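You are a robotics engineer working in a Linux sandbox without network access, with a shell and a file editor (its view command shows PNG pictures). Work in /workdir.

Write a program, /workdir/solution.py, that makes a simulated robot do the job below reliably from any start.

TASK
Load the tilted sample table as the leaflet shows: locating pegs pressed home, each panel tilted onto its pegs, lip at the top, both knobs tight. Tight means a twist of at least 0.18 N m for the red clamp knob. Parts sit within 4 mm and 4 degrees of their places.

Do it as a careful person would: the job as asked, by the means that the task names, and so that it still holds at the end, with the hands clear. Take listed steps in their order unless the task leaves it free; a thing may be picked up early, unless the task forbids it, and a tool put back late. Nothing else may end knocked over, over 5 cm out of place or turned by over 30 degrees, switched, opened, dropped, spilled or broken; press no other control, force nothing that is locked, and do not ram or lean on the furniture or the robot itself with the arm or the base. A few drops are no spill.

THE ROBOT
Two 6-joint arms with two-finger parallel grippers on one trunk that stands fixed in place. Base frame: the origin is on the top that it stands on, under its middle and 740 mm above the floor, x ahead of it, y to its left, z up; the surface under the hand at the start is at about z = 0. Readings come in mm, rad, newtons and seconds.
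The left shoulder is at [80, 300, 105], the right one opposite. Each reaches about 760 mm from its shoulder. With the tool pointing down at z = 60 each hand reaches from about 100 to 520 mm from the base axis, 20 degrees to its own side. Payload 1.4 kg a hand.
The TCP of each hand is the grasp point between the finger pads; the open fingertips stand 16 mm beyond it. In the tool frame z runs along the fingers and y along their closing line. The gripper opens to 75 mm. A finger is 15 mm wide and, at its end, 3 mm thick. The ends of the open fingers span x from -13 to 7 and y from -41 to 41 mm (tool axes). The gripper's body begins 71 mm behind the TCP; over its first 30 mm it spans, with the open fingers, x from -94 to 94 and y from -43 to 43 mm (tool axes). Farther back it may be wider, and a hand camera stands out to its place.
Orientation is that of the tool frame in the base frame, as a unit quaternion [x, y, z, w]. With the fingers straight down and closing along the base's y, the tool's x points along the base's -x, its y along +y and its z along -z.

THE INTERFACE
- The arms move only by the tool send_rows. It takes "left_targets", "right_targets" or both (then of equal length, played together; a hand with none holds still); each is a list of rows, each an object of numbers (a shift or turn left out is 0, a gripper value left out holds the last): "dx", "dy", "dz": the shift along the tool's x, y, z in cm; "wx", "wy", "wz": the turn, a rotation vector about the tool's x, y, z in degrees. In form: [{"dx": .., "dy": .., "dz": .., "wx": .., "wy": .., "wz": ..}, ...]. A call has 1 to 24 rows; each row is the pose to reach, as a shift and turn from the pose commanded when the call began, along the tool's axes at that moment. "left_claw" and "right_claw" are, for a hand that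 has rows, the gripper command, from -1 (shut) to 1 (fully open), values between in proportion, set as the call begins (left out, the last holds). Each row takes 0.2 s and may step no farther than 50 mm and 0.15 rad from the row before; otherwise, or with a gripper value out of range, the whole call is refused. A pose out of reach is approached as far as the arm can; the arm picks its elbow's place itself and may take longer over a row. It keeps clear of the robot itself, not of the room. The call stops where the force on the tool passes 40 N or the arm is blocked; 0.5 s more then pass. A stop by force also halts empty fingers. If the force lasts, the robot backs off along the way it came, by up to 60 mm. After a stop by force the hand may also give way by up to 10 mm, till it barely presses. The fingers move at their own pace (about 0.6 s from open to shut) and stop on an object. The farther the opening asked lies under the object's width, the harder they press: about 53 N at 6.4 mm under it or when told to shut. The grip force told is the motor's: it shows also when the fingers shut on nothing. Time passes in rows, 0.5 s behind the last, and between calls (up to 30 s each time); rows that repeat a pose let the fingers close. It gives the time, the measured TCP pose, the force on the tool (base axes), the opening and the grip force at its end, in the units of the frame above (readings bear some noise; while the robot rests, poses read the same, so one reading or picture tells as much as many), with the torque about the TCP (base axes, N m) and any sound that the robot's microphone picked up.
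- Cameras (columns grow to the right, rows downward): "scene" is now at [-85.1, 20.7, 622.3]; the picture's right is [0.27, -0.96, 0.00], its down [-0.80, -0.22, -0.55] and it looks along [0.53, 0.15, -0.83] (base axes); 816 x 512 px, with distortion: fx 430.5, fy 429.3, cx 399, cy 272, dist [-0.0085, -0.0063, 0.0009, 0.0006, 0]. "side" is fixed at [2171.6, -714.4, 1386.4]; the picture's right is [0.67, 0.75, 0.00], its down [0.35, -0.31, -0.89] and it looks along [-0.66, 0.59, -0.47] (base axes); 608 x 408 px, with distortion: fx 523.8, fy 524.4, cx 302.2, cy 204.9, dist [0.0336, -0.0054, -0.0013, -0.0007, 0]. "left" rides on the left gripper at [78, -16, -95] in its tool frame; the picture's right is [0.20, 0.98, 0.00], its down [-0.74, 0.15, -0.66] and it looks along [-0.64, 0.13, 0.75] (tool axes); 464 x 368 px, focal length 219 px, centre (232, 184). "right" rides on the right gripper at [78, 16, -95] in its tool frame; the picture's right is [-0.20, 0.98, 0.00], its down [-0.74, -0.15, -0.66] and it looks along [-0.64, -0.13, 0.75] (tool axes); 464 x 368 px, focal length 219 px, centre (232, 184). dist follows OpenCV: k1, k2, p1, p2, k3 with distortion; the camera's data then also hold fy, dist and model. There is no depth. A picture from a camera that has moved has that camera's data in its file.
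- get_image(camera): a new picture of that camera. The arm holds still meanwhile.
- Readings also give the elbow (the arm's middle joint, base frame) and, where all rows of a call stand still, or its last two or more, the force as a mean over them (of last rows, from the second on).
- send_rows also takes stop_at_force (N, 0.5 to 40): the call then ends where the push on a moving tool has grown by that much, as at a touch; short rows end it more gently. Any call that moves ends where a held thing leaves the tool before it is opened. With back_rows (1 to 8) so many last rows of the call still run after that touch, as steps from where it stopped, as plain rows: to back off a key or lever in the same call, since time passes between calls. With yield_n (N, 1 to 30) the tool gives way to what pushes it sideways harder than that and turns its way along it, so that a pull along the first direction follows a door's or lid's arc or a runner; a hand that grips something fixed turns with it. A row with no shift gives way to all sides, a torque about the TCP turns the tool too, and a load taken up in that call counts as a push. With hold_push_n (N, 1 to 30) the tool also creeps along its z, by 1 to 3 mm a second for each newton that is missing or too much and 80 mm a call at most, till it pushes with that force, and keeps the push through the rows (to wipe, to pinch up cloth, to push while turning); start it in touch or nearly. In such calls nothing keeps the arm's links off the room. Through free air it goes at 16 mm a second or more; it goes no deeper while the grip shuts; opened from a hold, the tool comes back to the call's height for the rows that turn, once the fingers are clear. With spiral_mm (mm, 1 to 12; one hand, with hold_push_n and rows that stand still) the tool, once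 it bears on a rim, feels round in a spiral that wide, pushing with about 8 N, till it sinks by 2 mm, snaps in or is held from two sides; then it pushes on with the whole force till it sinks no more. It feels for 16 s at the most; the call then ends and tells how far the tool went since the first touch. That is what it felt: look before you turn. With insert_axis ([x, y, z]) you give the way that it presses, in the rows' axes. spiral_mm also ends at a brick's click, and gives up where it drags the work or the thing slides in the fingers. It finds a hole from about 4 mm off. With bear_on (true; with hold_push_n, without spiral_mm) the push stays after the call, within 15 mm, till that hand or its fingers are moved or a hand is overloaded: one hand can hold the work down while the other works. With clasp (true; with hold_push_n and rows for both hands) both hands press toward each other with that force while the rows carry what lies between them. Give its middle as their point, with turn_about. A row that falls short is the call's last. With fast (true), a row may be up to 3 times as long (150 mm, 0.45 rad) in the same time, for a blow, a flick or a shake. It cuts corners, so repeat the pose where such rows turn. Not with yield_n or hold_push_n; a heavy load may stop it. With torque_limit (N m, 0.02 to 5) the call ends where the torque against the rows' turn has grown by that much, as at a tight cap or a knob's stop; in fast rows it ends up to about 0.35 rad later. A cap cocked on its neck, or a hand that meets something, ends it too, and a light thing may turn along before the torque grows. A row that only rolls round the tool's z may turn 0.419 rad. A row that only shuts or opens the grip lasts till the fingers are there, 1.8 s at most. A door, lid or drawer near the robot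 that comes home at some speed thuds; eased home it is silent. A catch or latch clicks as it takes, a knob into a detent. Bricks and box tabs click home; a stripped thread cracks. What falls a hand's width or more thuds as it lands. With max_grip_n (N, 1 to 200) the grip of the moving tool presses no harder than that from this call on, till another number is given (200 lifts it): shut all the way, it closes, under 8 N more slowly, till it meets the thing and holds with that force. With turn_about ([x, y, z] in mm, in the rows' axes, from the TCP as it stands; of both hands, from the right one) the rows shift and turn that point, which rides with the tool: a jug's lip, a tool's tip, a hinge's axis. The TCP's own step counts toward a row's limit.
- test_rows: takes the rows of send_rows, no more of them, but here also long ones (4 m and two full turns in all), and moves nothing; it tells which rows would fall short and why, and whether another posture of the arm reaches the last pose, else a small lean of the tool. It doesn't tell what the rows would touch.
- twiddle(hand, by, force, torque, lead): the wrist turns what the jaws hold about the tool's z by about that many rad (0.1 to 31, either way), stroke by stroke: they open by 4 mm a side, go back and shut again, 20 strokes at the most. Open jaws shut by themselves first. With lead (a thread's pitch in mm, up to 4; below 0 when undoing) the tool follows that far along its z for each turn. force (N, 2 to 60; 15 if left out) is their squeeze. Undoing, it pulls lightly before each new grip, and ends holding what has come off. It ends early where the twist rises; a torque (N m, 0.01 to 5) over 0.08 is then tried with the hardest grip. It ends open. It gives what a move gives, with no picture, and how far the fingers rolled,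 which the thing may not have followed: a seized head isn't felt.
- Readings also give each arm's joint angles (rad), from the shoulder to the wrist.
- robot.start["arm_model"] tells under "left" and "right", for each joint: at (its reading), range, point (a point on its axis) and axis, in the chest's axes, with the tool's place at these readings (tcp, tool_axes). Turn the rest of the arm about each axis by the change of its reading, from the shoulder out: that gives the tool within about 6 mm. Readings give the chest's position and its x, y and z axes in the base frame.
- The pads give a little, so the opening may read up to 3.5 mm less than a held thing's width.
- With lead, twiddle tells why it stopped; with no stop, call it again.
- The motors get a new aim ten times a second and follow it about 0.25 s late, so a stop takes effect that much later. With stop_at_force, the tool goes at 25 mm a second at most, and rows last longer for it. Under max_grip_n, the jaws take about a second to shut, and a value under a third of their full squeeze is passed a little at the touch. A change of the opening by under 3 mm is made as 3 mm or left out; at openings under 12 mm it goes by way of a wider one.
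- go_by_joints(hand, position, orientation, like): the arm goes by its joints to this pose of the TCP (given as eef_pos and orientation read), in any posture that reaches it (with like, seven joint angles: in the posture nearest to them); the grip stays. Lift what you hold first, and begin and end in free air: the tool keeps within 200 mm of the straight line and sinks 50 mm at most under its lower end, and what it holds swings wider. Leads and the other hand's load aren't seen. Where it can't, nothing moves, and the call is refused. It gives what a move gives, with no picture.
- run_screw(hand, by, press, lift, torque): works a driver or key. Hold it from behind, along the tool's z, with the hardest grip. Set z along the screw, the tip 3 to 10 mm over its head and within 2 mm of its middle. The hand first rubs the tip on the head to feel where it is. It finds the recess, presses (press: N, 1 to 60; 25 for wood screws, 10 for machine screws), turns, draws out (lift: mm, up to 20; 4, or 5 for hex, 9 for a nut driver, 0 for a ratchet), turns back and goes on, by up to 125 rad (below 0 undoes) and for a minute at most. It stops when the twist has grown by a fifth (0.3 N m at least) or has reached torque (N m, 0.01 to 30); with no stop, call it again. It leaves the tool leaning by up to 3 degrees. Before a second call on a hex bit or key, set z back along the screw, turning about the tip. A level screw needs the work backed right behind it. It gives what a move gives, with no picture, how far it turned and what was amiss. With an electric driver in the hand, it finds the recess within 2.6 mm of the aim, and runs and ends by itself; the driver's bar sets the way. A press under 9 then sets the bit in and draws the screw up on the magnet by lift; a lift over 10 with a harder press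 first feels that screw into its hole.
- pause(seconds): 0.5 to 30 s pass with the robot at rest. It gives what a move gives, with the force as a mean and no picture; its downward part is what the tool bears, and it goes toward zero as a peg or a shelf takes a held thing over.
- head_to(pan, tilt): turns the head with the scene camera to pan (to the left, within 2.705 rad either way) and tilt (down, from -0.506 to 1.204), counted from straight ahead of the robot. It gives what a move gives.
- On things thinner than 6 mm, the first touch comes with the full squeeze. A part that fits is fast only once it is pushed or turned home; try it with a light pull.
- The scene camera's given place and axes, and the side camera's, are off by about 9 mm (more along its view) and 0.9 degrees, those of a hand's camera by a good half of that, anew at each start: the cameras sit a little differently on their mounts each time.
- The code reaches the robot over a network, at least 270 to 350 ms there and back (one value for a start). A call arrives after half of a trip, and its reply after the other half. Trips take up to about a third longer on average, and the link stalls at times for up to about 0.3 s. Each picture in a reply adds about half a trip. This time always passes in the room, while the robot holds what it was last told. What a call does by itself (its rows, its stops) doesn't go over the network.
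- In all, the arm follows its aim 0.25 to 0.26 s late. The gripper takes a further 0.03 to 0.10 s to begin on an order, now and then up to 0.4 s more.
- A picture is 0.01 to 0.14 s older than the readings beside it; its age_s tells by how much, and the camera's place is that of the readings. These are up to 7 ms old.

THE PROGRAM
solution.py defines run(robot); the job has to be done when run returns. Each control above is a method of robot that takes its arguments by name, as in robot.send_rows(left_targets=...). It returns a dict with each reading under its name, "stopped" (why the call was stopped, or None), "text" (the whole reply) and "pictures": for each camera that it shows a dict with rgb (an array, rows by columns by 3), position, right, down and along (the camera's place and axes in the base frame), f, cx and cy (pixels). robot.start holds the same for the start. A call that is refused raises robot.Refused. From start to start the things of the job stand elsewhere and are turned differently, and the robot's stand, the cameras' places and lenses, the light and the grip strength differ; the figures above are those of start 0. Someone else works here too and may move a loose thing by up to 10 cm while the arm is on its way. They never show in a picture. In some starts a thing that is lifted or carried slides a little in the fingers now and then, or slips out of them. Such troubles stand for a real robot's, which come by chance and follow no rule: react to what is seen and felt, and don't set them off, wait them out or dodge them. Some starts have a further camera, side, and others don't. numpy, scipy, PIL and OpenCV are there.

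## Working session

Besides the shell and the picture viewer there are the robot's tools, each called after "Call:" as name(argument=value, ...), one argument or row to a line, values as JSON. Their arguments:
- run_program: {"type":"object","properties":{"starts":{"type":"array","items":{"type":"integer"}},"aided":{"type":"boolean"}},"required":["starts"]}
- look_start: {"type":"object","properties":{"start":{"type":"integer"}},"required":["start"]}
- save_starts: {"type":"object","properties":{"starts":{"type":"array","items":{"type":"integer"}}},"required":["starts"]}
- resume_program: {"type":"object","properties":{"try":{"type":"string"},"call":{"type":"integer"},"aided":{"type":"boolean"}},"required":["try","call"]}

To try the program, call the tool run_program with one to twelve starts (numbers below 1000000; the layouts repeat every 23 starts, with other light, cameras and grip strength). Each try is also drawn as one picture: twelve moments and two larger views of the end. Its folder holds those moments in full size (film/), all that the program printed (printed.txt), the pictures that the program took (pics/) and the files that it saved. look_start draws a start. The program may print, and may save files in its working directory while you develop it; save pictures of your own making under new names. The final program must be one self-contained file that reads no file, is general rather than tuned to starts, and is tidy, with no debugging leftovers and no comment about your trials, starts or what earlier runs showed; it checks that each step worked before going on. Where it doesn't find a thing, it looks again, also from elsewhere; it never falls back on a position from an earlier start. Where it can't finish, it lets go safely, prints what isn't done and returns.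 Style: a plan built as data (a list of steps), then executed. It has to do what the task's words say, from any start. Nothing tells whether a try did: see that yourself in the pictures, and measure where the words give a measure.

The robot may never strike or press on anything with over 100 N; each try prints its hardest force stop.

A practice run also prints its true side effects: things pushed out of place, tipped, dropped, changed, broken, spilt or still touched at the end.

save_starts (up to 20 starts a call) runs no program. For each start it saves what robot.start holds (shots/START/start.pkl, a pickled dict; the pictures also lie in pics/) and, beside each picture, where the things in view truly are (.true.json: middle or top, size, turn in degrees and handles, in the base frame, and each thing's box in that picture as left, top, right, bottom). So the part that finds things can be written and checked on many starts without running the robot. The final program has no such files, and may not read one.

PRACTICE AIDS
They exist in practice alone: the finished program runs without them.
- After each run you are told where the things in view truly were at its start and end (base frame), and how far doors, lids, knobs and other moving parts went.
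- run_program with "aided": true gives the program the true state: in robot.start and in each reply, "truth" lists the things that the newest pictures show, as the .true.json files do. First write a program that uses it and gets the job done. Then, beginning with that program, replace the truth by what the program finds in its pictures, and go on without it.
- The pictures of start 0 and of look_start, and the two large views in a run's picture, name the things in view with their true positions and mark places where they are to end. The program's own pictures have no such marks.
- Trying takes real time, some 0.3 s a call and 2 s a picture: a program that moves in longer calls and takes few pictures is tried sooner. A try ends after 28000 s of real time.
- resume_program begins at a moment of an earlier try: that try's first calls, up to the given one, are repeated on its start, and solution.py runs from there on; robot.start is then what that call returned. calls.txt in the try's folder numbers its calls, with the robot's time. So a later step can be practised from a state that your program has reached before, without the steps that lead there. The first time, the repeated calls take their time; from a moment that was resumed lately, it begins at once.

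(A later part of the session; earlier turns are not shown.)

Call:
run_program(
  starts=[150,151,152,153,154,155,156,157,158,162,163,164],
)

```text
start 150: the program ran to its end; ended at 1334 s after 621 calls; force stops 0; side effects: none; picture: runs/054_start150/film.png
truly, at the start (base frame, mm): silver sample panel middle [255.0, 355.0, 41.0], turned -128.0 degrees; gold sample panel middle [471.0, 330.0, 41.0], turned -99.0 degrees; black sample panel middle [504.0, -269.0, 41.0], turned -90.0 degrees; white locating peg middle [305.0, -61.0, 10.0], turned 173.0 degrees; white locating peg middle [254.0, -101.0, 10.0], turned 62.0 degrees; white locating peg middle [195.0, -205.0, 25.0], turned -79.0 degrees; white locating peg middle [369.0, -246.0, 10.0], turned 48.0 degrees; white locating peg middle [204.0, -256.0, 25.0], turned -79.0 degrees; white locating peg middle [257.0, -246.0, 25.0], turned -79.0 degrees; red clamp knob middle [435.0, -377.0, 13.0], turned -170.0 degrees; red clamp knob middle [703.0, -395.0, 13.0], turned -41.0 degrees; panel rest middle [471.0, 330.0, 15.0], turned -99.0 degrees; panel rest middle [504.0, -269.0, 15.0], turned -90.0 degrees; panel rest middle [255.0, 355.0, 15.0], turned -128.0 degrees; peg block middle [221.0, -200.0, 10.0], turned -79.0 degrees; leaflet middle [723.0, 422.0, 133.0], turned -89.0 degrees
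truly, at the end (base frame, mm): silver sample panel middle [432.0, -76.0, 133.0], turned -90.0 degrees; gold sample panel middle [432.0, 174.0, 133.0], turned -90.0 degrees; black sample panel middle [432.0, 51.0, 133.0], turned -90.0 degrees; white locating peg middle [378.0, 145.0, 67.0], turned -88.0 degrees; white locating peg middle [379.0, 207.0, 67.0], turned -82.0 degrees; white locating peg middle [378.0, -45.0, 67.0], turned -110.0 degrees; white locating peg middle [379.0, 81.0, 67.0], turned -93.0 degrees; white locating peg middle [379.0, 19.0, 67.0], turned -96.0 degrees; white locating peg middle [379.0, -107.0, 67.0], turned -51.0 degrees; red clamp knob middle [433.0, 113.0, 139.0], turned -129.0 degrees; red clamp knob middle [433.0, -13.0, 139.0], turned -8.0 degrees; peg block middle [221.0, -200.0, 10.0], turned -79.0 degrees; panel rest middle [255.0, 355.0, 15.0], turned -128.0 degrees; panel rest middle [471.0, 330.0, 15.0], turned -99.0 degrees; panel rest middle [505.0, -269.0, 15.0], turned -90.0 degrees
setbacks: ['"press peg 1 home": the right hand cannot get at the peg.', '"start the right knob": the knob does not lie as it was seen.'] DONE

calls 621 pictures 87 cpu 68.0

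start 151: the program ran to its end; ended at 1240 s after 585 calls; force stops 0; side effects: none; picture: runs/054_start151/film.png
truly, at the start (base frame, mm): silver sample panel middle [256.0, 361.0, 41.0], turned -66.0 degrees; gold sample panel middle [475.0, 451.0, 41.0], turned -78.0 degrees; black sample panel middle [534.0, -113.0, 41.0], turned -78.0 degrees; white locating peg middle [170.0, 10.0, 10.0], turned -148.0 degrees; white locating peg middle [250.0, 2.0, 10.0], turned 128.0 degrees; white locating peg middle [173.0, -86.0, 10.0], turned 89.0 degrees; white locating peg middle [273.0, -64.0, 10.0], turned -43.0 degrees; white locating peg middle [282.0, -231.0, 25.0], turned -86.0 degrees; white locating peg middle [336.0, -227.0, 25.0], turned -86.0 degrees; red clamp knob middle [331.0, -325.0, 13.0], turned 144.0 degrees; red clamp knob middle [513.0, -226.0, 13.0], turned -42.0 degrees; peg block middle [306.0, -177.0, 10.0], turned -86.0 degrees; panel rest middle [256.0, 361.0, 15.0], turned -66.0 degrees; panel rest middle [475.0, 451.0, 15.0], turned -78.0 degrees; panel rest middle [534.0, -113.0, 15.0], turned -78.0 degrees; batch tag carton middle [750.0, -485.0, 45.0], turned -101.0 degrees
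truly, at the end (base frame, mm): silver sample panel middle [432.0, 25.0, 133.0], turned -90.0 degrees; gold sample panel middle [432.0, 277.0, 133.0], turned -90.0 degrees; black sample panel middle [432.0, 152.0, 133.0], turned -90.0 degrees; white locating peg middle [379.0, 119.0, 67.0], turned -97.0 degrees; white locating peg middle [379.0, 245.0, 67.0], turned -97.0 degrees; white locating peg middle [378.0, 307.0, 67.0], turned -75.0 degrees; white locating peg middle [378.0, 181.0, 67.0], turned -104.0 degrees; white locating peg middle [379.0, 55.0, 67.0], turned -126.0 degrees; white locating peg middle [378.0, -7.0, 67.0], turned -57.0 degrees; red clamp knob middle [433.0, 213.0, 139.0], turned 130.0 degrees; red clamp knob middle [433.0, 87.0, 139.0], turned 109.0 degrees; panel rest middle [256.0, 361.0, 15.0], turned -66.0 degrees; peg block middle [305.0, -177.0, 10.0], turned -86.0 degrees; panel rest middle [476.0, 451.0, 15.0], turned -78.0 degrees
setbacks: [] DONE

calls 585 pictures 76 cpu 54.7

start 152: the program ran to its end; ended at 640 s after 316 calls; force stops 0; side effects: none; picture: runs/054_start152/film.png
truly, at the start (base frame, mm): silver sample panel middle [222.0, 279.0, 41.0], turned -56.0 degrees; gold sample panel middle [392.0, 453.0, 41.0], turned -102.0 degrees; black sample panel middle [484.0, -189.0, 41.0], turned -76.0 degrees; white locating peg middle [116.0, -86.0, 25.0], turned -68.0 degrees; white locating peg middle [294.0, -114.0, 10.0], turned -20.0 degrees; white locating peg middle [135.0, -134.0, 25.0], turned -68.0 degrees; white locating peg middle [337.0, -205.0, 10.0], turned 81.0 degrees; white locating peg middle [205.0, -162.0, 25.0], turned -68.0 degrees; red clamp knob middle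 [540.0, -303.0, 13.0], turned -120.0 degrees; red clamp knob middle [612.0, -287.0, 13.0], turned 165.0 degrees; panel rest middle [222.0, 279.0, 15.0], turned -56.0 degrees; panel rest middle [484.0, -189.0, 15.0], turned -76.0 degrees; panel rest middle [392.0, 453.0, 15.0], turned -102.0 degrees; peg block middle [160.0, -124.0, 10.0], turned -68.0 degrees; batch tag carton middle [700.0, -535.0, 45.0], turned -101.0 degrees; leaflet middle [653.0, 570.0, 133.0], turned -91.0 degrees
truly, at the end (base frame, mm): silver sample panel middle [222.0, 279.0, 41.0], turned -56.0 degrees; gold sample panel middle [382.0, 225.0, 133.0], turned -90.0 degrees; black sample panel middle [382.0, 101.0, 133.0], turned -90.0 degrees; white locating peg middle [329.0, 5.0, 67.0], turned -103.0 degrees; white locating peg middle [328.0, 195.0, 67.0], turned -108.0 degrees; white locating peg middle [329.0, 69.0, 67.0], turned -129.0 degrees; white locating peg middle [328.0, 131.0, 67.0], turned -104.0 degrees; white locating peg middle [328.0, 257.0, 67.0], turned -86.0 degrees; white locating peg middle [329.0, -57.0, 67.0], turned -89.0 degrees; red clamp knob middle [540.0, -303.0, 13.0], turned -120.0 degrees; red clamp knob middle [612.0, -287.0, 13.0], turned 165.0 degrees; panel rest middle [222.0, 279.0, 15.0], turned -56.0 degrees; panel rest middle [392.0, 453.0, 15.0], turned -102.0 degrees; peg block middle [160.0, -124.0, 10.0], turned -68.0 degrees; panel rest middle [484.0, -190.0, 15.0], turned -76.0 degrees
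', '"withdraw": no free way for the left arm.', 'ng the left hand: out of reach for the left arm.', '"withdraw": no free way for the left arm.', 'ng the left hand: out of reach for the left arm.', '"withdraw": no free way for the left arm.', 'ng the left hand: out of reach for the left arm.', '"withdraw": no free way for the left arm.', 'ng the left hand: out of reach for the left arm.'] NOT DONE

calls 316 pictures 61 cpu 47.3

start 153: the program ran to its end; ended at 1362 s after 606 calls; force stops 0; side effects: none; picture: runs/054_start153/film.png
truly, at the start (base frame, mm): silver sample panel middle [252.0, 416.0, 41.0], turned -93.0 degrees; gold sample panel middle [434.0, 446.0, 41.0], turned -89.0 degrees; black sample panel middle [563.0, -142.0, 41.0], turned -118.0 degrees; white locating peg middle [107.0, -50.0, 10.0], turned -33.0 degrees; white locating peg middle [271.0, 24.0, 10.0], turned -7.0 degrees; white locating peg middle [288.0, -170.0, 25.0], turned -90.0 degrees; white locating peg middle [440.0, -186.0, 10.0], turned -78.0 degrees; white locating peg middle [179.0, -87.0, 10.0], turned -105.0 degrees; white locating peg middle [342.0, -222.0, 25.0], turned -90.0 degrees; red clamp knob middle [446.0, -385.0, 13.0], turned 163.0 degrees; red clamp knob middle [554.0, -354.0, 13.0], turned -58.0 degrees; panel rest middle [252.0, 416.0, 15.0], turned -93.0 degrees; peg block middle [315.0, -170.0, 10.0], turned -90.0 degrees; panel rest middle [434.0, 446.0, 15.0], turned -89.0 degrees; panel rest middle [563.0, -142.0, 15.0], turned -118.0 degrees; batch tag carton middle [750.0, -485.0, 45.0], turned -101.0 degrees
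truly, at the end (base frame, mm): silver sample panel middle [432.0, 24.0, 133.0], turned -90.0 degrees; gold sample panel middle [432.0, 278.0, 133.0], turned -90.0 degrees; black sample panel middle [432.0, 151.0, 133.0], turned -90.0 degrees; white locating peg middle [379.0, 245.0, 67.0], turned -96.0 degrees; white locating peg middle [379.0, 181.0, 67.0], turned -104.0 degrees; white locating peg middle [379.0, -7.0, 67.0], turned -76.0 degrees; white locating peg middle [379.0, 307.0, 67.0], turned -97.0 degrees; white locating peg middle [379.0, 119.0, 67.0], turned -104.0 degrees; white locating peg middle [378.0, 55.0, 67.0], turned -40.0 degrees; red clamp knob middle [433.0, 213.0, 139.0], turned -161.0 degrees; red clamp knob middle [433.0, 87.0, 139.0], turned 56.0 degrees; panel rest middle [251.0, 416.0, 15.0], turned -93.0 degrees; peg block middle [315.0, -170.0, 10.0], turned -90.0 degrees; panel rest middle [433.0, 446.0, 15.0], turned -89.0 degrees
setbacks: [] DONE

calls 606 pictures 81 cpu 58.0

start 154: the program ran to its end; ended at 1284 s after 589 calls; force stops 0; side effects: none; picture: runs/054_start154/film.png
truly, at the start (base frame, mm): silver sample panel middle [224.0, 361.0, 41.0], turned -90.0 degrees; gold sample panel middle [430.0, 427.0, 41.0], turned -93.0 degrees; black sample panel middle [624.0, -140.0, 41.0], turned -69.0 degrees; white locating peg middle [195.0, -38.0, 25.0], turned -126.0 degrees; white locating peg middle [456.0, -205.0, 10.0], turned 153.0 degrees; white locating peg middle [164.0, -80.0, 25.0], turned -126.0 degrees; white locating peg middle [208.0, -112.0, 25.0], turned -126.0 degrees; white locating peg middle [298.0, -257.0, 10.0], turned 53.0 degrees; white locating peg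 middle [178.0, -154.0, 25.0], turned -126.0 degrees; red clamp knob middle [354.0, -387.0, 13.0], turned -23.0 degrees; red clamp knob middle [529.0, -306.0, 13.0], turned 0.0 degrees; panel rest middle [430.0, 427.0, 15.0], turned -93.0 degrees; panel rest middle [224.0, 361.0, 15.0], turned -90.0 degrees; panel rest middle [624.0, -140.0, 15.0], turned -69.0 degrees; peg block middle [186.0, -96.0, 10.0], turned -126.0 degrees; batch tag carton middle [750.0, -535.0, 45.0], turned -101.0 degrees
truly, at the end (base frame, mm): silver sample panel middle [432.0, -24.0, 133.0], turned -90.0 degrees; gold sample panel middle [432.0, 228.0, 133.0], turned -90.0 degrees; black sample panel middle [432.0, 101.0, 133.0], turned -90.0 degrees; white locating peg middle [379.0, 69.0, 67.0], turned -108.0 degrees; white locating peg middle [378.0, 195.0, 67.0], turned -104.0 degrees; white locating peg middle [379.0, 5.0, 67.0], turned -159.0 degrees; white locating peg middle [378.0, -57.0, 67.0], turned -126.0 degrees; white locating peg middle [379.0, 257.0, 67.0], turned -90.0 degrees; white locating peg middle [379.0, 131.0, 67.0], turned 157.0 degrees; red clamp knob middle [433.0, 163.0, 139.0], turned 14.0 degrees; red clamp knob middle [433.0, 37.0, 139.0], turned 122.0 degrees; panel rest middle [224.0, 361.0, 15.0], turned -90.0 degrees; peg block middle [186.0, -96.0, 10.0], turned -126.0 degrees; panel rest middle [430.0, 427.0, 15.0], turned -93.0 degrees
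setbacks: ['"tilt the black panel onto its pegs": the black panel does not keep st', '"tilt the black panel onto its pegs": the black panel has shifted too ', '"tighten the right knob": the fingers missed the knob.'] DONE

calls 589 pictures 84 cpu 55.4

start 155: the program ran to its end; ended at 1441 s after 657 calls; force stops 0; side effects: none; picture: runs/054_start155/film.png
truly, at the start (base frame, mm): silver sample panel middle [255.0, 342.0, 41.0], turned -70.0 degrees; gold sample panel middle [465.0, 461.0, 41.0], turned -56.0 degrees; black sample panel middle [512.0, -184.0, 41.0], turned -89.0 degrees; white locating peg middle [218.0, -49.0, 10.0], turned -84.0 degrees; white locating peg middle [164.0, -44.0, 10.0], turned 98.0 degrees; white locating peg middle [342.0, -170.0, 25.0], turned -90.0 degrees; white locating peg middle [211.0, -149.0, 10.0], turned -36.0 degrees; white locating peg middle [395.0, -216.0, 10.0], turned -37.0 degrees; red clamp knob middle [484.0, -279.0, 13.0], turned -8.0 degrees; red clamp knob middle [592.0, -382.0, 13.0], turned -12.0 degrees; panel rest middle [255.0, 342.0, 15.0], turned -70.0 degrees; peg block middle [315.0, -170.0, 10.0], turned -90.0 degrees; panel rest middle [512.0, -184.0, 15.0], turned -89.0 degrees; panel rest middle [465.0, 461.0, 15.0], turned -56.0 degrees; batch tag carton middle [750.0, -485.0, 45.0], turned -101.0 degrees
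truly, at the end (base frame, mm): silver sample panel middle [432.0, 24.0, 133.0], turned -90.0 degrees; gold sample panel middle [432.0, 274.0, 133.0], turned -90.0 degrees; black sample panel middle [432.0, 152.0, 133.0], turned -90.0 degrees; white locating peg middle [379.0, 245.0, 67.0], turned -143.0 degrees; white locating peg middle [379.0, 307.0, 67.0], turned -87.0 degrees; white locating peg middle [378.0, 119.0, 67.0], turned -111.0 degrees; white locating peg middle [379.0, -7.0, 67.0], turned -52.0 degrees; white locating peg middle [379.0, 55.0, 67.0], turned -62.0 degrees; white locating peg middle [379.0, 181.0, 67.0], turned -171.0 degrees; red clamp knob middle [433.0, 213.0, 139.0], turned -38.0 degrees; red clamp knob middle [433.0, 87.0, 139.0], turned 104.0 degrees; panel rest middle [255.0, 342.0, 15.0], turned -70.0 degrees; peg block middle [315.0, -170.0, 10.0], turned -90.0 degrees; panel rest middle [465.0, 461.0, 15.0], turned -56.0 degrees
setbacks: [] DONE

calls 657 pictures 83 cpu 60.1

start 156: the program ran to its end; ended at 1148 s after 527 calls; force stops 0; side effects: none; picture: runs/054_start156/film.png
truly, at the start (base frame, mm): silver sample panel middle [223.0, 443.0, 41.0], turned -98.0 degrees; gold sample panel middle [427.0, 452.0, 41.0], turned -87.0 degrees; black sample panel middle [570.0, -204.0, 41.0], turned -68.0 degrees; white locating peg middle [244.0, -168.0, 25.0], turned -124.0 degrees; white locating peg middle [289.0, -198.0, 25.0], turned -124.0 degrees; white locating peg middle [215.0, -211.0, 25.0], turned -124.0 degrees; white locating peg middle [260.0, -241.0, 25.0], turned -124.0 degrees; white locating peg middle [186.0, -255.0, 25.0], turned -124.0 degrees; white locating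 peg middle [376.0, -279.0, 10.0], turned 155.0 degrees; red clamp knob middle [349.0, -421.0, 13.0], turned -79.0 degrees; red clamp knob middle [536.0, -416.0, 13.0], turned 141.0 degrees; panel rest middle [223.0, 443.0, 15.0], turned -98.0 degrees; peg block middle [237.0, -226.0, 10.0], turned -124.0 degrees; panel rest middle [570.0, -204.0, 15.0], turned -68.0 degrees; panel rest middle [427.0, 452.0, 15.0], turned -87.0 degrees; leaflet middle [639.0, 418.0, 133.0], turned -90.0 degrees
truly, at the end (base frame, mm): silver sample panel middle [382.0, -26.0, 133.0], turned -90.0 degrees; gold sample panel middle [382.0, 228.0, 133.0], turned -90.0 degrees; black sample panel middle [382.0, 99.0, 133.0], turned -90.0 degrees; white locating peg middle [328.0, 5.0, 67.0], turned -133.0 degrees; white locating peg middle [329.0, -57.0, 67.0], turned -99.0 degrees; white locating peg middle [328.0, 131.0, 67.0], turned -157.0 degrees; white locating peg middle [328.0, 69.0, 67.0], turned -170.0 degrees; white locating peg middle [329.0, 257.0, 67.0], turned -105.0 degrees; white locating peg middle [329.0, 195.0, 67.0], turned -111.0 degrees; red clamp knob middle [383.0, 163.0, 139.0], turned -54.0 degrees; red clamp knob middle [383.0, 37.0, 139.0], turned 121.0 degrees; peg block middle [237.0, -227.0, 10.0], turned -124.0 degrees; panel rest middle [223.0, 443.0, 15.0], turned -98.0 degrees
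setbacks: [] DONE

calls 527 pictures 75 cpu 52.0

start 157: the program ran to its end; ended at 1692 s after 777 calls; force stops 0; side effects: none; picture: runs/054_start157/film.png
truly, at the start (base frame, mm): silver sample panel middle [271.0, 353.0, 41.0], turned -90.0 degrees; gold sample panel middle [443.0, 384.0, 41.0], turned -82.0 degrees; black sample panel middle [599.0, -115.0, 41.0], turned -126.0 degrees; white locating peg middle [331.0, -170.0, 25.0], turned -91.0 degrees; white locating peg middle [129.0, -168.0, 10.0], turned -70.0 degrees; white locating peg middle [330.0, -222.0, 25.0], turned -91.0 degrees; white locating peg middle [175.0, -234.0, 10.0], turned -39.0 degrees; white locating peg middle [409.0, -202.0, 10.0], turned -101.0 degrees; red clamp knob middle [334.0, -367.0, 13.0], turned -24.0 degrees; red clamp knob middle [508.0, -317.0, 13.0], turned 47.0 degrees; panel rest middle [271.0, 353.0, 15.0], turned -90.0 degrees; peg block middle [303.0, -222.0, 10.0], turned -91.0 degrees; panel rest middle [443.0, 384.0, 15.0], turned -82.0 degrees; panel rest middle [599.0, -115.0, 15.0], turned -126.0 degrees; batch tag carton middle [750.0, -535.0, 45.0], turned -101.0 degrees; leaflet middle [706.0, 488.0, 133.0], turned -87.0 degrees
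truly, at the end (base frame, mm): silver sample panel middle [432.0, -25.0, 133.0], turned -90.0 degrees; gold sample panel middle [432.0, 228.0, 133.0], turned -90.0 degrees; black sample panel middle [432.0, 102.0, 133.0], turned -90.0 degrees; white locating peg middle [378.0, 257.0, 67.0], turned 85.0 degrees; white locating peg middle [378.0, 5.0, 67.0], turned -53.0 degrees; white locating peg middle [379.0, 195.0, 67.0], turned 43.0 degrees; white locating peg middle [378.0, -57.0, 67.0], turned -62.0 degrees; white locating peg middle [378.0, 131.0, 67.0], turned -137.0 degrees; white locating peg middle [379.0, 69.0, 67.0], turned -72.0 degrees; red clamp knob middle [433.0, 163.0, 139.0], turned -20.0 degrees; red clamp knob middle [433.0, 37.0, 139.0], turned 168.0 degrees; panel rest middle [271.0, 353.0, 15.0], turned -90.0 degrees; peg block middle [302.0, -222.0, 10.0], turned -91.0 degrees; panel rest middle [443.0, 385.0, 15.0], turned -82.0 degrees
setbacks: ['"press peg 3 home": no room to hand the peg over.', '"press peg 3 home": the right arm was stopped: stopped in row 10 (righ', 'ng the right hand: the peg slipped from the right hand.', '"press peg 3 home": the peg does not lie as it was seen.', '"press peg 1 home": no room to hand the peg over.', '"tilt the black panel onto its pegs": the black panel slipped from the'] DONE

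calls 777 pictures 96 cpu 87.0

start 158: the program ran to its end; ended at 1327 s after 613 calls; force stops 0; side effects: none; picture: runs/054_start158/film.png
truly, at the start (base frame, mm): silver sample panel middle [240.0, 305.0, 41.0], turned -125.0 degrees; gold sample panel middle [468.0, 389.0, 41.0], turned -58.0 degrees; black sample panel middle [597.0, -131.0, 41.0], turned -114.0 degrees; white locating peg middle [442.0, -160.0, 10.0], turned 118.0 degrees; white locating peg middle [321.0, -38.0, 10.0], turned -103.0 degrees; white locating peg middle [263.0, -234.0, 10.0], turned -93.0 degrees; white locating peg middle [420.0, -238.0, 10.0], turned 56.0 degrees; white locating peg middle [132.0, -127.0, 25.0], turned -118.0 degrees; white locating peg middle [180.0, -152.0, 25.0], turned -118.0 degrees; red clamp knob middle [351.0, -312.0, 13.0], turned 61.0 degrees; red clamp knob middle [402.0, -403.0, 13.0], turned -154.0 degrees; panel rest middle [240.0, 305.0, 15.0], turned -125.0 degrees; panel rest middle [468.0, 389.0, 15.0], turned -58.0 degrees; panel rest middle [597.0, -131.0, 15.0], turned -114.0 degrees; peg block middle [180.0, -94.0, 10.0], turned -118.0 degrees; batch tag carton middle [750.0, -535.0, 45.0], turned -101.0 degrees
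truly, at the end (base frame, mm): silver sample panel middle [432.0, -25.0, 133.0], turned -90.0 degrees; gold sample panel middle [432.0, 225.0, 133.0], turned -90.0 degrees; black sample panel middle [432.0, 101.0, 133.0], turned -90.0 degrees; white locating peg middle [379.0, 195.0, 67.0], turned -99.0 degrees; white locating peg middle [379.0, 257.0, 67.0], turned -115.0 degrees; white locating peg middle [379.0, 69.0, 67.0], turned -77.0 degrees; white locating peg middle [378.0, 131.0, 67.0], turned -105.0 degrees; white locating peg middle [379.0, 5.0, 67.0], turned -178.0 degrees; white locating peg middle [379.0, -57.0, 67.0], turned -139.0 degrees; red clamp knob middle [433.0, 163.0, 139.0], turned 71.0 degrees; red clamp knob middle [433.0, 37.0, 139.0], turned -180.0 degrees; panel rest middle [240.0, 305.0, 15.0], turned -125.0 degrees; peg block middle [180.0, -94.0, 10.0], turned -118.0 degrees; panel rest middle [468.0, 389.0, 15.0], turned -58.0 degrees
setbacks: ['"start the right knob": the knob does not lie as it was seen.'] DONE

calls 613 pictures 83 cpu 61.4

start 162: the program ran to its end; ended at 1352 s after 635 calls; force stops 0; side effects: none; picture: runs/054_start162/film.png
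truly, at the start (base frame, mm): silver sample panel middle [268.0, 372.0, 41.0], turned -64.0 degrees; gold sample panel middle [469.0, 472.0, 41.0], turned -113.0 degrees; black sample panel middle [541.0, -136.0, 41.0], turned -57.0 degrees; white locating peg middle [241.0, -29.0, 10.0], turned 76.0 degrees; white locating peg middle [296.0, 51.0, 10.0], turned 31.0 degrees; white locating peg middle [300.0, -148.0, 25.0], turned -98.0 degrees; white locating peg middle [353.0, -156.0, 25.0], turned -98.0 degrees; white locating peg middle [172.0, -238.0, 10.0], turned 126.0 degrees; white locating peg middle [346.0, -207.0, 25.0], turned -98.0 degrees; red clamp knob middle [405.0, -318.0, 13.0], turned -68.0 degrees; red clamp knob middle [538.0, -287.0, 13.0], turned 30.0 degrees; peg block middle [327.0, -152.0, 10.0], turned -98.0 degrees; panel rest middle [268.0, 372.0, 15.0], turned -64.0 degrees; panel rest middle [541.0, -136.0, 15.0], turned -57.0 degrees; panel rest middle [469.0, 472.0, 15.0], turned -113.0 degrees; batch tag carton middle [750.0, -485.0, 45.0], turned -101.0 degrees
truly, at the end (base frame, mm): silver sample panel middle [432.0, 25.0, 133.0], turned -90.0 degrees; gold sample panel middle [432.0, 275.0, 133.0], turned -90.0 degrees; black sample panel middle [432.0, 152.0, 133.0], turned -90.0 degrees; white locating peg middle [379.0, 181.0, 67.0], turned -99.0 degrees; white locating peg middle [379.0, 245.0, 67.0], turned -83.0 degrees; white locating peg middle [378.0, 55.0, 67.0], turned -60.0 degrees; white locating peg middle [378.0, 119.0, 67.0], turned -59.0 degrees; white locating peg middle [379.0, 307.0, 67.0], turned 72.0 degrees; white locating peg middle [378.0, -7.0, 67.0], turned -60.0 degrees; red clamp knob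 middle [433.0, 213.0, 139.0], turned -48.0 degrees; red clamp knob middle [433.0, 87.0, 139.0], turned 165.0 degrees; panel rest middle [268.0, 372.0, 15.0], turned -64.0 degrees; peg block middle [325.0, -152.0, 10.0], turned -98.0 degrees; panel rest middle [469.0, 472.0, 15.0], turned -113.0 degrees
setbacks: ['"press peg 3 home": the right arm was stopped: out of reach.', '"press peg 3 home": the right arm was stopped: out of reach.', '"press peg 3 home": the right arm was stopped: out of reach.', '"press peg 3 home": the right arm was stopped: out of reach.'] DONE

calls 635 pictures 89 cpu 70.7

start 163: the program ran to its end; ended at 1390 s after 634 calls; force stops 0; side effects: none; picture: runs/054_start163/film.png
truly, at the start (base frame, mm): silver sample panel middle [270.0, 357.0, 41.0], turned -85.0 degrees; gold sample panel middle [486.0, 462.0, 41.0], turned -99.0 degrees; black sample panel middle [609.0, -66.0, 41.0], turned -91.0 degrees; white locating peg middle [294.0, 48.0, 10.0], turned -20.0 degrees; white locating peg middle [312.0, -46.0, 10.0], turned -161.0 degrees; white locating peg middle [439.0, -116.0, 10.0], turned 97.0 degrees; white locating peg middle [209.0, -175.0, 10.0], turned 91.0 degrees; white locating peg middle [342.0, -222.0, 25.0], turned -90.0 degrees; red clamp knob middle [428.0, -207.0, 13.0], turned 49.0 degrees; red clamp knob middle [425.0, -274.0, 13.0], turned 169.0 degrees; panel rest middle [270.0, 357.0, 15.0], turned -85.0 degrees; peg block middle [315.0, -170.0, 10.0], turned -90.0 degrees; panel rest middle [486.0, 462.0, 15.0], turned -99.0 degrees; panel rest middle [609.0, -66.0, 15.0], turned -91.0 degrees; batch tag carton middle [750.0, -485.0, 45.0], turned -101.0 degrees
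truly, at the end (base frame, mm): silver sample panel middle [432.0, 25.0, 133.0], turned -90.0 degrees; gold sample panel middle [432.0, 278.0, 133.0], turned -90.0 degrees; black sample panel middle [432.0, 151.0, 133.0], turned -90.0 degrees; white locating peg middle [378.0, 119.0, 67.0], turned -98.0 degrees; white locating peg middle [378.0, 181.0, 67.0], turned -102.0 degrees; white locating peg middle [378.0, 55.0, 67.0], turned -66.0 degrees; white locating peg middle [378.0, 307.0, 67.0], turned -108.0 degrees; white locating peg middle [378.0, 245.0, 67.0], turned -125.0 degrees; white locating peg middle [378.0, -7.0, 67.0], turned -52.0 degrees; red clamp knob middle [433.0, 87.0, 139.0], turned -30.0 degrees; red clamp knob middle [433.0, 213.0, 139.0], turned 179.0 degrees; panel rest middle [270.0, 357.0, 15.0], turned -85.0 degrees; peg block middle [314.0, -170.0, 10.0], turned -91.0 degrees; panel rest middle [486.0, 462.0, 15.0], turned -99.0 degrees
setbacks: ['"press peg 5 home": the peg does not lie as it was seen.', '"start the right knob": the knob does not lie as it was seen.'] DONE

calls 634 pictures 91 cpu 69.1

start 164: the program ran to its end; ended at 1323 s after 602 calls; force stops 0; side effects: none; picture: runs/054_start164/film.png
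truly, at the start (base frame, mm): silver sample panel middle [194.0, 399.0, 41.0], turned -81.0 degrees; gold sample panel middle [388.0, 459.0, 41.0], turned -76.0 degrees; black sample panel middle [527.0, -164.0, 41.0], turned -90.0 degrees; white locating peg middle [217.0, -26.0, 10.0], turned 98.0 degrees; white locating peg middle [163.0, -80.0, 10.0], turned 14.0 degrees; white locating peg middle [138.0, -186.0, 10.0], turned 138.0 degrees; white locating peg middle [292.0, -220.0, 25.0], turned -90.0 degrees; white locating peg middle [314.0, -396.0, 10.0], turned -49.0 degrees; white locating peg middle [292.0, -272.0, 25.0], turned -90.0 degrees; red clamp knob middle [413.0, -219.0, 13.0], turned -103.0 degrees; red clamp knob middle [457.0, -348.0, 13.0], turned -97.0 degrees; peg block middle [265.0, -220.0, 10.0], turned -90.0 degrees; panel rest middle [194.0, 399.0, 15.0], turned -81.0 degrees; panel rest middle [527.0, -164.0, 15.0], turned -90.0 degrees; panel rest middle [388.0, 459.0, 15.0], turned -76.0 degrees; batch tag carton middle [700.0, -535.0, 45.0], turned -101.0 degrees
truly, at the end (base frame, mm): silver sample panel middle [382.0, -25.0, 133.0], turned -90.0 degrees; gold sample panel middle [382.0, 226.0, 133.0], turned -90.0 degrees; black sample panel middle [382.0, 100.0, 133.0], turned -90.0 degrees; white locating peg middle [329.0, 195.0, 67.0], turned -94.0 degrees; white locating peg middle [329.0, 131.0, 67.0], turned 69.0 degrees; white locating peg middle [329.0, 69.0, 67.0], turned -77.0 degrees; white locating peg middle [329.0, 5.0, 67.0], turned -69.0 degrees; white locating peg middle [329.0, 257.0, 67.0], turned -96.0 degrees; white locating peg middle [328.0, -57.0, 67.0], turned -71.0 degrees; red clamp knob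 middle [383.0, 163.0, 139.0], turned -91.0 degrees; red clamp knob middle [383.0, 37.0, 139.0], turned -165.0 degrees; peg block middle [265.0, -220.0, 10.0], turned -90.0 degrees; panel rest middle [194.0, 399.0, 15.0], turned -81.0 degrees
setbacks: ['"start the left knob": the knob does not lie as it was seen.'] DONE

calls 602 pictures 80 cpu 55.0
```

```bash
cd /workdir && cat runs/054_start152/out.txt | tail -80
```

```text
--- survey the left of the bench call 20 t 40.9 real 61
--- study the table with the right hand call 31 t 70.0 real 103
fingers 72 [ 0.1  1.3 -1. ]
misfits [1.3 1.2 1.  1.2 1.1 1.2 0.6 1.6] [325.55  97.77  -0.  ]
--- survey the right of the bench call 50 t 114.9 real 168
--- find all parts call 67 t 159.1 real 244
--- press peg 6 home call 67 t 159.1 real 244
[325.55  97.77  -0.  ] 548.0 [('sil', [212.0, 276.0, 33.0]), ('peg', [295.0, -116.0, 9.0]), ('gol', [383.0, 449.0, 34.0]), ('blo', [153.0, -126.0, 21.0]), ('peg', [128.0, -137.0, 33.0]), ('peg', [281.0, -240.0, 9.0]), ('peg', [198.0, -165.0, 33.0]), ('peg', [109.0, -89.0, 33.0]), ('peg', [332.0, -200.0, 10.0]), ('bla', [477.0, -192.0, 32.0]), ('kno', [535.0, -304.0, 18.0]), ('kno', [606.0, -289.0, 19.0])]
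held 24 0.8 [-0.1 -0.2 -1.2  0.   0.4 -0. ] table 92 0.91 [ 1.  -0.3  0.5] tap 0.2 -0.4 9.3 > 8.1; 18 [-0.5 -1.7  2.8] 0 25 [ 0.1 -1.8 -1.7] 1 right [ 0.2 -0.2 -0.7]
--- press peg 5 home call 83 t 190.8 real 290
held 25 0.86 [ 0.1 -0.1 -0.9  0.   0.6 -0. ] table 125 0.85 [ 0.5 -0.6  0.9] tap -0.2 -0.2 10.0 > 7.9; 18 [-0.3 -2.4  1.8] 1 25 [ 0.4 -2.9 -3.5] 2 right [ 1.9 -1.4 -2.3]
--- press peg 4 home call 99 t 219.3 real 334
held 23 0.85 [ 0.1  0.  -1.3  0.   0.  -0. ] table 146 0.86 [ 0.6 -0.7 -0.1] tap 1.9 -0.3 13.4 > 12.8; tap -0.6 -0.5 8.6 > 4.5; 18 [ 0.5 -3.   0.4] 2 25 [ 0.5 -3.6 -3.9] 3 right [ 1.8 -1.4 -2.1]
--- press peg 3 home call 118 t 254.1 real 381
held 38 0.84 [-0.1 -0.4 -0.6  0.   0.6 -0. ] handover 56 0.97 [-1.59 -2.28  0.51]
held 23 0.85 [ 0.2 -0.  -0.4 -0.  -0.6  0. ] table 205 0.84 [0.1 0.2 0. ] tap -0.5 -0.5 9.3 > 7.8; 18 [-1.1 -0.1  3.9] 3 25 [-0.8  0.9 -0.7] 4 left [ 0.9  1.1 -0.4]
--- press peg 2 home call 146 t 308.8 real 446
held 37 0.8 [-0.4 -0.5  0.3  0.   0.5  0. ] handover 55 0.95 [-1.36 -1.51  0.33]
held 26 0.96 [ 1.4 -0.  -0.5 -0.  -0.5 -0. ] table 196 0.9 [-0.2  0.6  0.6] tap -3.1 -1.1 13.7 > 13.8; tap -0.8 -0.5 9.0 > 6.4; 18 [-0.8 -0.1  4.2] 4 25 [-0.6  0.4 -0.3] 5 left [-0.8 -0.4  0.1]
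--- press peg 1 home call 180 t 382.7 real 553
put peg [ 303. -232.   12.]
SLIP? 1.44 held 32 0.73 [ 0.6 -0.4 -1.   0.   1.2  0. ] handover 55 0.95 [-1.62 -1.17 -0.74]
held 24 0.92 [-0.2  0.2  0.6 -0.  -0.3  0. ] table 87 0.92 [ 1.6 -0.7  1. ] tap -5.9 1.1 11.8 > 13.4; tap -2.9 0.8 11.7 > 13.5; tap -2.1 -0.4 12.0 > 13.5; tap -1.1 -0.1 11.8 > 13.3; tap -0.5 -0.3 11.8 > 13.3; tap -0.3 0.2 11.7 > 13.2; tap 1.1 -0.2 11.8 > 13.2; tap 0.7 1.4 11.9 > 13.1; tap 0.1 -2.1 11.8 > 13.2; tap 1.7 2.2 8.5 > 7.2; 18 [1.9 3.6 4. ] 5 25 [ 0.5  3.8 -1.7] 6 left [ 1.6  2.2 -0.6]
--- tilt the gold panel onto its pegs call 253 t 518.5 real 733
lip [2, 2, 1, 1] [ 0.78 -0.14 -0.59] w 2.7 2.0 2.0 1.6 1.6
held 319 1.0 [-2.  -0.2  2.5  0.1  0.4  0.3] held 276 0.87 [ 0.1  0.1  0.1 -0.  -0.1 -0.1] table 22 0.76 [1.3 1.8 1.3] [ 0.6 28.9 45.  12.8  0.1  0. ] [ 0.8 17.8 14.2 12.4 -0.3 -0.1] held 316 0.99 [0.1 0.  0.3 0.  0.1 0. ] table 36 0.69 [ 1.2  2.7 -0.3] flat [ 2.  -0.2  0.1 -0.4 -0.1 -0.9]
table 67 0.78 [1.6 1.8 1.3] final 358 0.98 [ 0.9 -1.2 -1.7 -0.5  0.3  0.1]
--- tilt the black panel onto its pegs call 279 t 562.6 real 798
lip [2, 3, 1, 3] [0.07 0.17 0.75] w 5.5 3.1 2.0 1.2 1.2
held 270 0.87 [2.7 0.2 3.9 0.2 0.4 0.9] SLIP? 1.01 held 191 0.61 [-0.1 -0.1 -0.2 -0.2 -0.1  0.1] table 53 0.95 [-0.5  0.1 -0.2] [ 0.9 24.7 38.9 11.7  0.  -0.2] [-0.8 14.2  8.1 12.   0.1  0.1] SLIP? 2.45 held 266 0.85 [ 0.1  0.   0.4  0.1  0.2 -0. ] table 52 0.8 [ 0.   0.7 -0.6] flat [-0.8 -0.1  0.4 -1.   0.1 -0.3]
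table 72 0.8 [-0.   1.3  0.3] final 288 0.77 [-1.3 -0.5 -1.1 -1.4  0.2 -0. ]
--- tilt the silver panel onto its pegs call 310 t 622.3 real 876
Setback in "tilt the silver panel onto its pegs": the left hand cannot get at the silver panel.
Setback in "tilt the silver panel onto its pegs": no free way for the left arm.
Setback in "tilt the silver panel onto its pegs": no free way for the left arm.
While freeing the left hand: out of reach for the left arm.
Setback in "tilt the silver panel onto its pegs": no free way for the left arm.
While freeing the left hand: out of reach for the left arm.
Setback in "tilt the silver panel onto its pegs": no free way for the left arm.
While freeing the left hand: out of reach for the left arm.
Setback in "tilt the silver panel onto its pegs": no free way for the left arm.
While freeing the left hand: out of reach for the left arm.
Setback in "tilt the silver panel onto its pegs": no free way for the left arm.
While freeing the left hand: out of reach for the left arm.
Setback in "tilt the silver panel onto its pegs": no free way for the left arm.
While freeing the left hand: out of reach for the left arm.
Setback in "tilt the silver panel onto its pegs": no free way for the left arm.
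While freeing the left hand: out of reach for the left arm.
Setback in "tilt the silver panel onto its pegs": no free way for the left arm.
While freeing the left hand: out of reach for the left arm.
Setback in "tilt the silver panel onto its pegs": no free way for the left arm.
While freeing the left hand: out of reach for the left arm.
Setback in "tilt the silver panel onto its pegs": no free way for the left arm.
While freeing the left hand: out of reach for the left arm.
NOT DONE tilt the silver panel onto its pegs
Setback in "withdraw": no free way for the left arm.
While freeing the left hand: out of reach for the left arm.
Setback in "withdraw": no free way for the left arm.
While freeing the left hand: out of reach for the left arm.
Setback in "withdraw": no free way for the left arm.
While freeing the left hand: out of reach for the left arm.
Setback in "withdraw": no free way for the left arm.
While freeing the left hand: out of reach for the left arm.
Setback in "withdraw": no free way for the left arm.
While freeing the left hand: out of reach for the left arm.
Setback in "withdraw": no free way for the left arm.
While freeing the left hand: out of reach for the left arm.
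Setback in "withdraw": no free way for the left arm.
While freeing the left hand: out of reach for the left arm.
Setback in "withdraw": no free way for the left arm.
While freeing the left hand: out of reach for the left arm.
Setback in "withdraw": no free way for the left arm.
While freeing the left hand: out of reach for the left arm.
Setback in "withdraw": no free way for the left arm.
While freeing the left hand: out of reach for the left arm.
Setback in "withdraw": no free way for the left arm.
While freeing the left hand: out of reach for the left arm.
Setback in "withdraw": no free way for the left arm.
While freeing the left hand: out of reach for the left arm.
setbacks: ['"tilt the silver panel onto its pegs": the left hand cannot get at the', '"tilt the silver panel onto its pegs": no free way for the left arm.', '"tilt the silver panel onto its pegs": no free way for the left arm.', 'ng the left hand: out of reach for the left arm.', '"tilt the silver panel onto its pegs": no free way for the left arm.', 'ng the left hand: out of reach for the left arm.', '"tilt the silver panel onto its pegs": no free way for the left arm.', 'ng the left hand: out of reach for the left arm.', '"tilt the silver panel onto its pegs": no free way for the left arm.', 'ng the left hand: out of reach for the left arm.', '"tilt the silver panel onto its pegs": no free way for the left arm.', 'ng the left hand: out of reach for the left arm.', '"tilt the silver panel onto its pegs": no free way for the left arm.', 'ng the left hand: out of reach for the left arm.', '"tilt the silver panel onto its pegs": no free way for the left arm.', 'ng the left hand: out of reach for the left arm.', '"tilt the silver panel onto its pegs": no free way for the left arm.', 'ng the left hand: out of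 reach for the left arm.', '"tilt the silver panel onto its pegs": no free way for the left arm.', 'ng the left hand: out of reach for the left arm.', '"tilt the silver panel onto its pegs": no free way for the left arm.', 'ng the left hand: out of reach for the left arm.', '"withdraw": no free way for the left arm.', 'ng the left hand: out of reach for the left arm.', '"withdraw": no free way for the left arm.', 'ng the left hand: out of reach for the left arm.', '"withdraw": no free way for the left arm.', 'ng the left hand: out of reach for the left arm.', '"withdraw": no free way for the left arm.', 'ng the left hand: out of reach for the left arm.', '"withdraw": no free way for the left arm.', 'ng the left hand: out of reach for the left arm.', '"withdraw": no free way for the left arm.', 'ng the left hand: out of reach for the left arm.', '"withdraw": no free way for the left arm.', 'ng the left hand: out of reach for the left arm.', '"withdraw": no free way for the left arm.', 'ng the left hand: out of reach for the left arm.', '"withdraw": no free way for the left arm.', 'ng the left hand: out of reach for the left arm.', '"withdraw": no free way for the left arm.', 'ng the left hand: out of reach for the left arm.', '"withdraw": no free way for the left arm.', 'ng the left hand: out of reach for the left arm.', '"withdraw": no free way for the left arm.', 'ng the left hand: out of reach for the left arm.'] NOT DONE
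```

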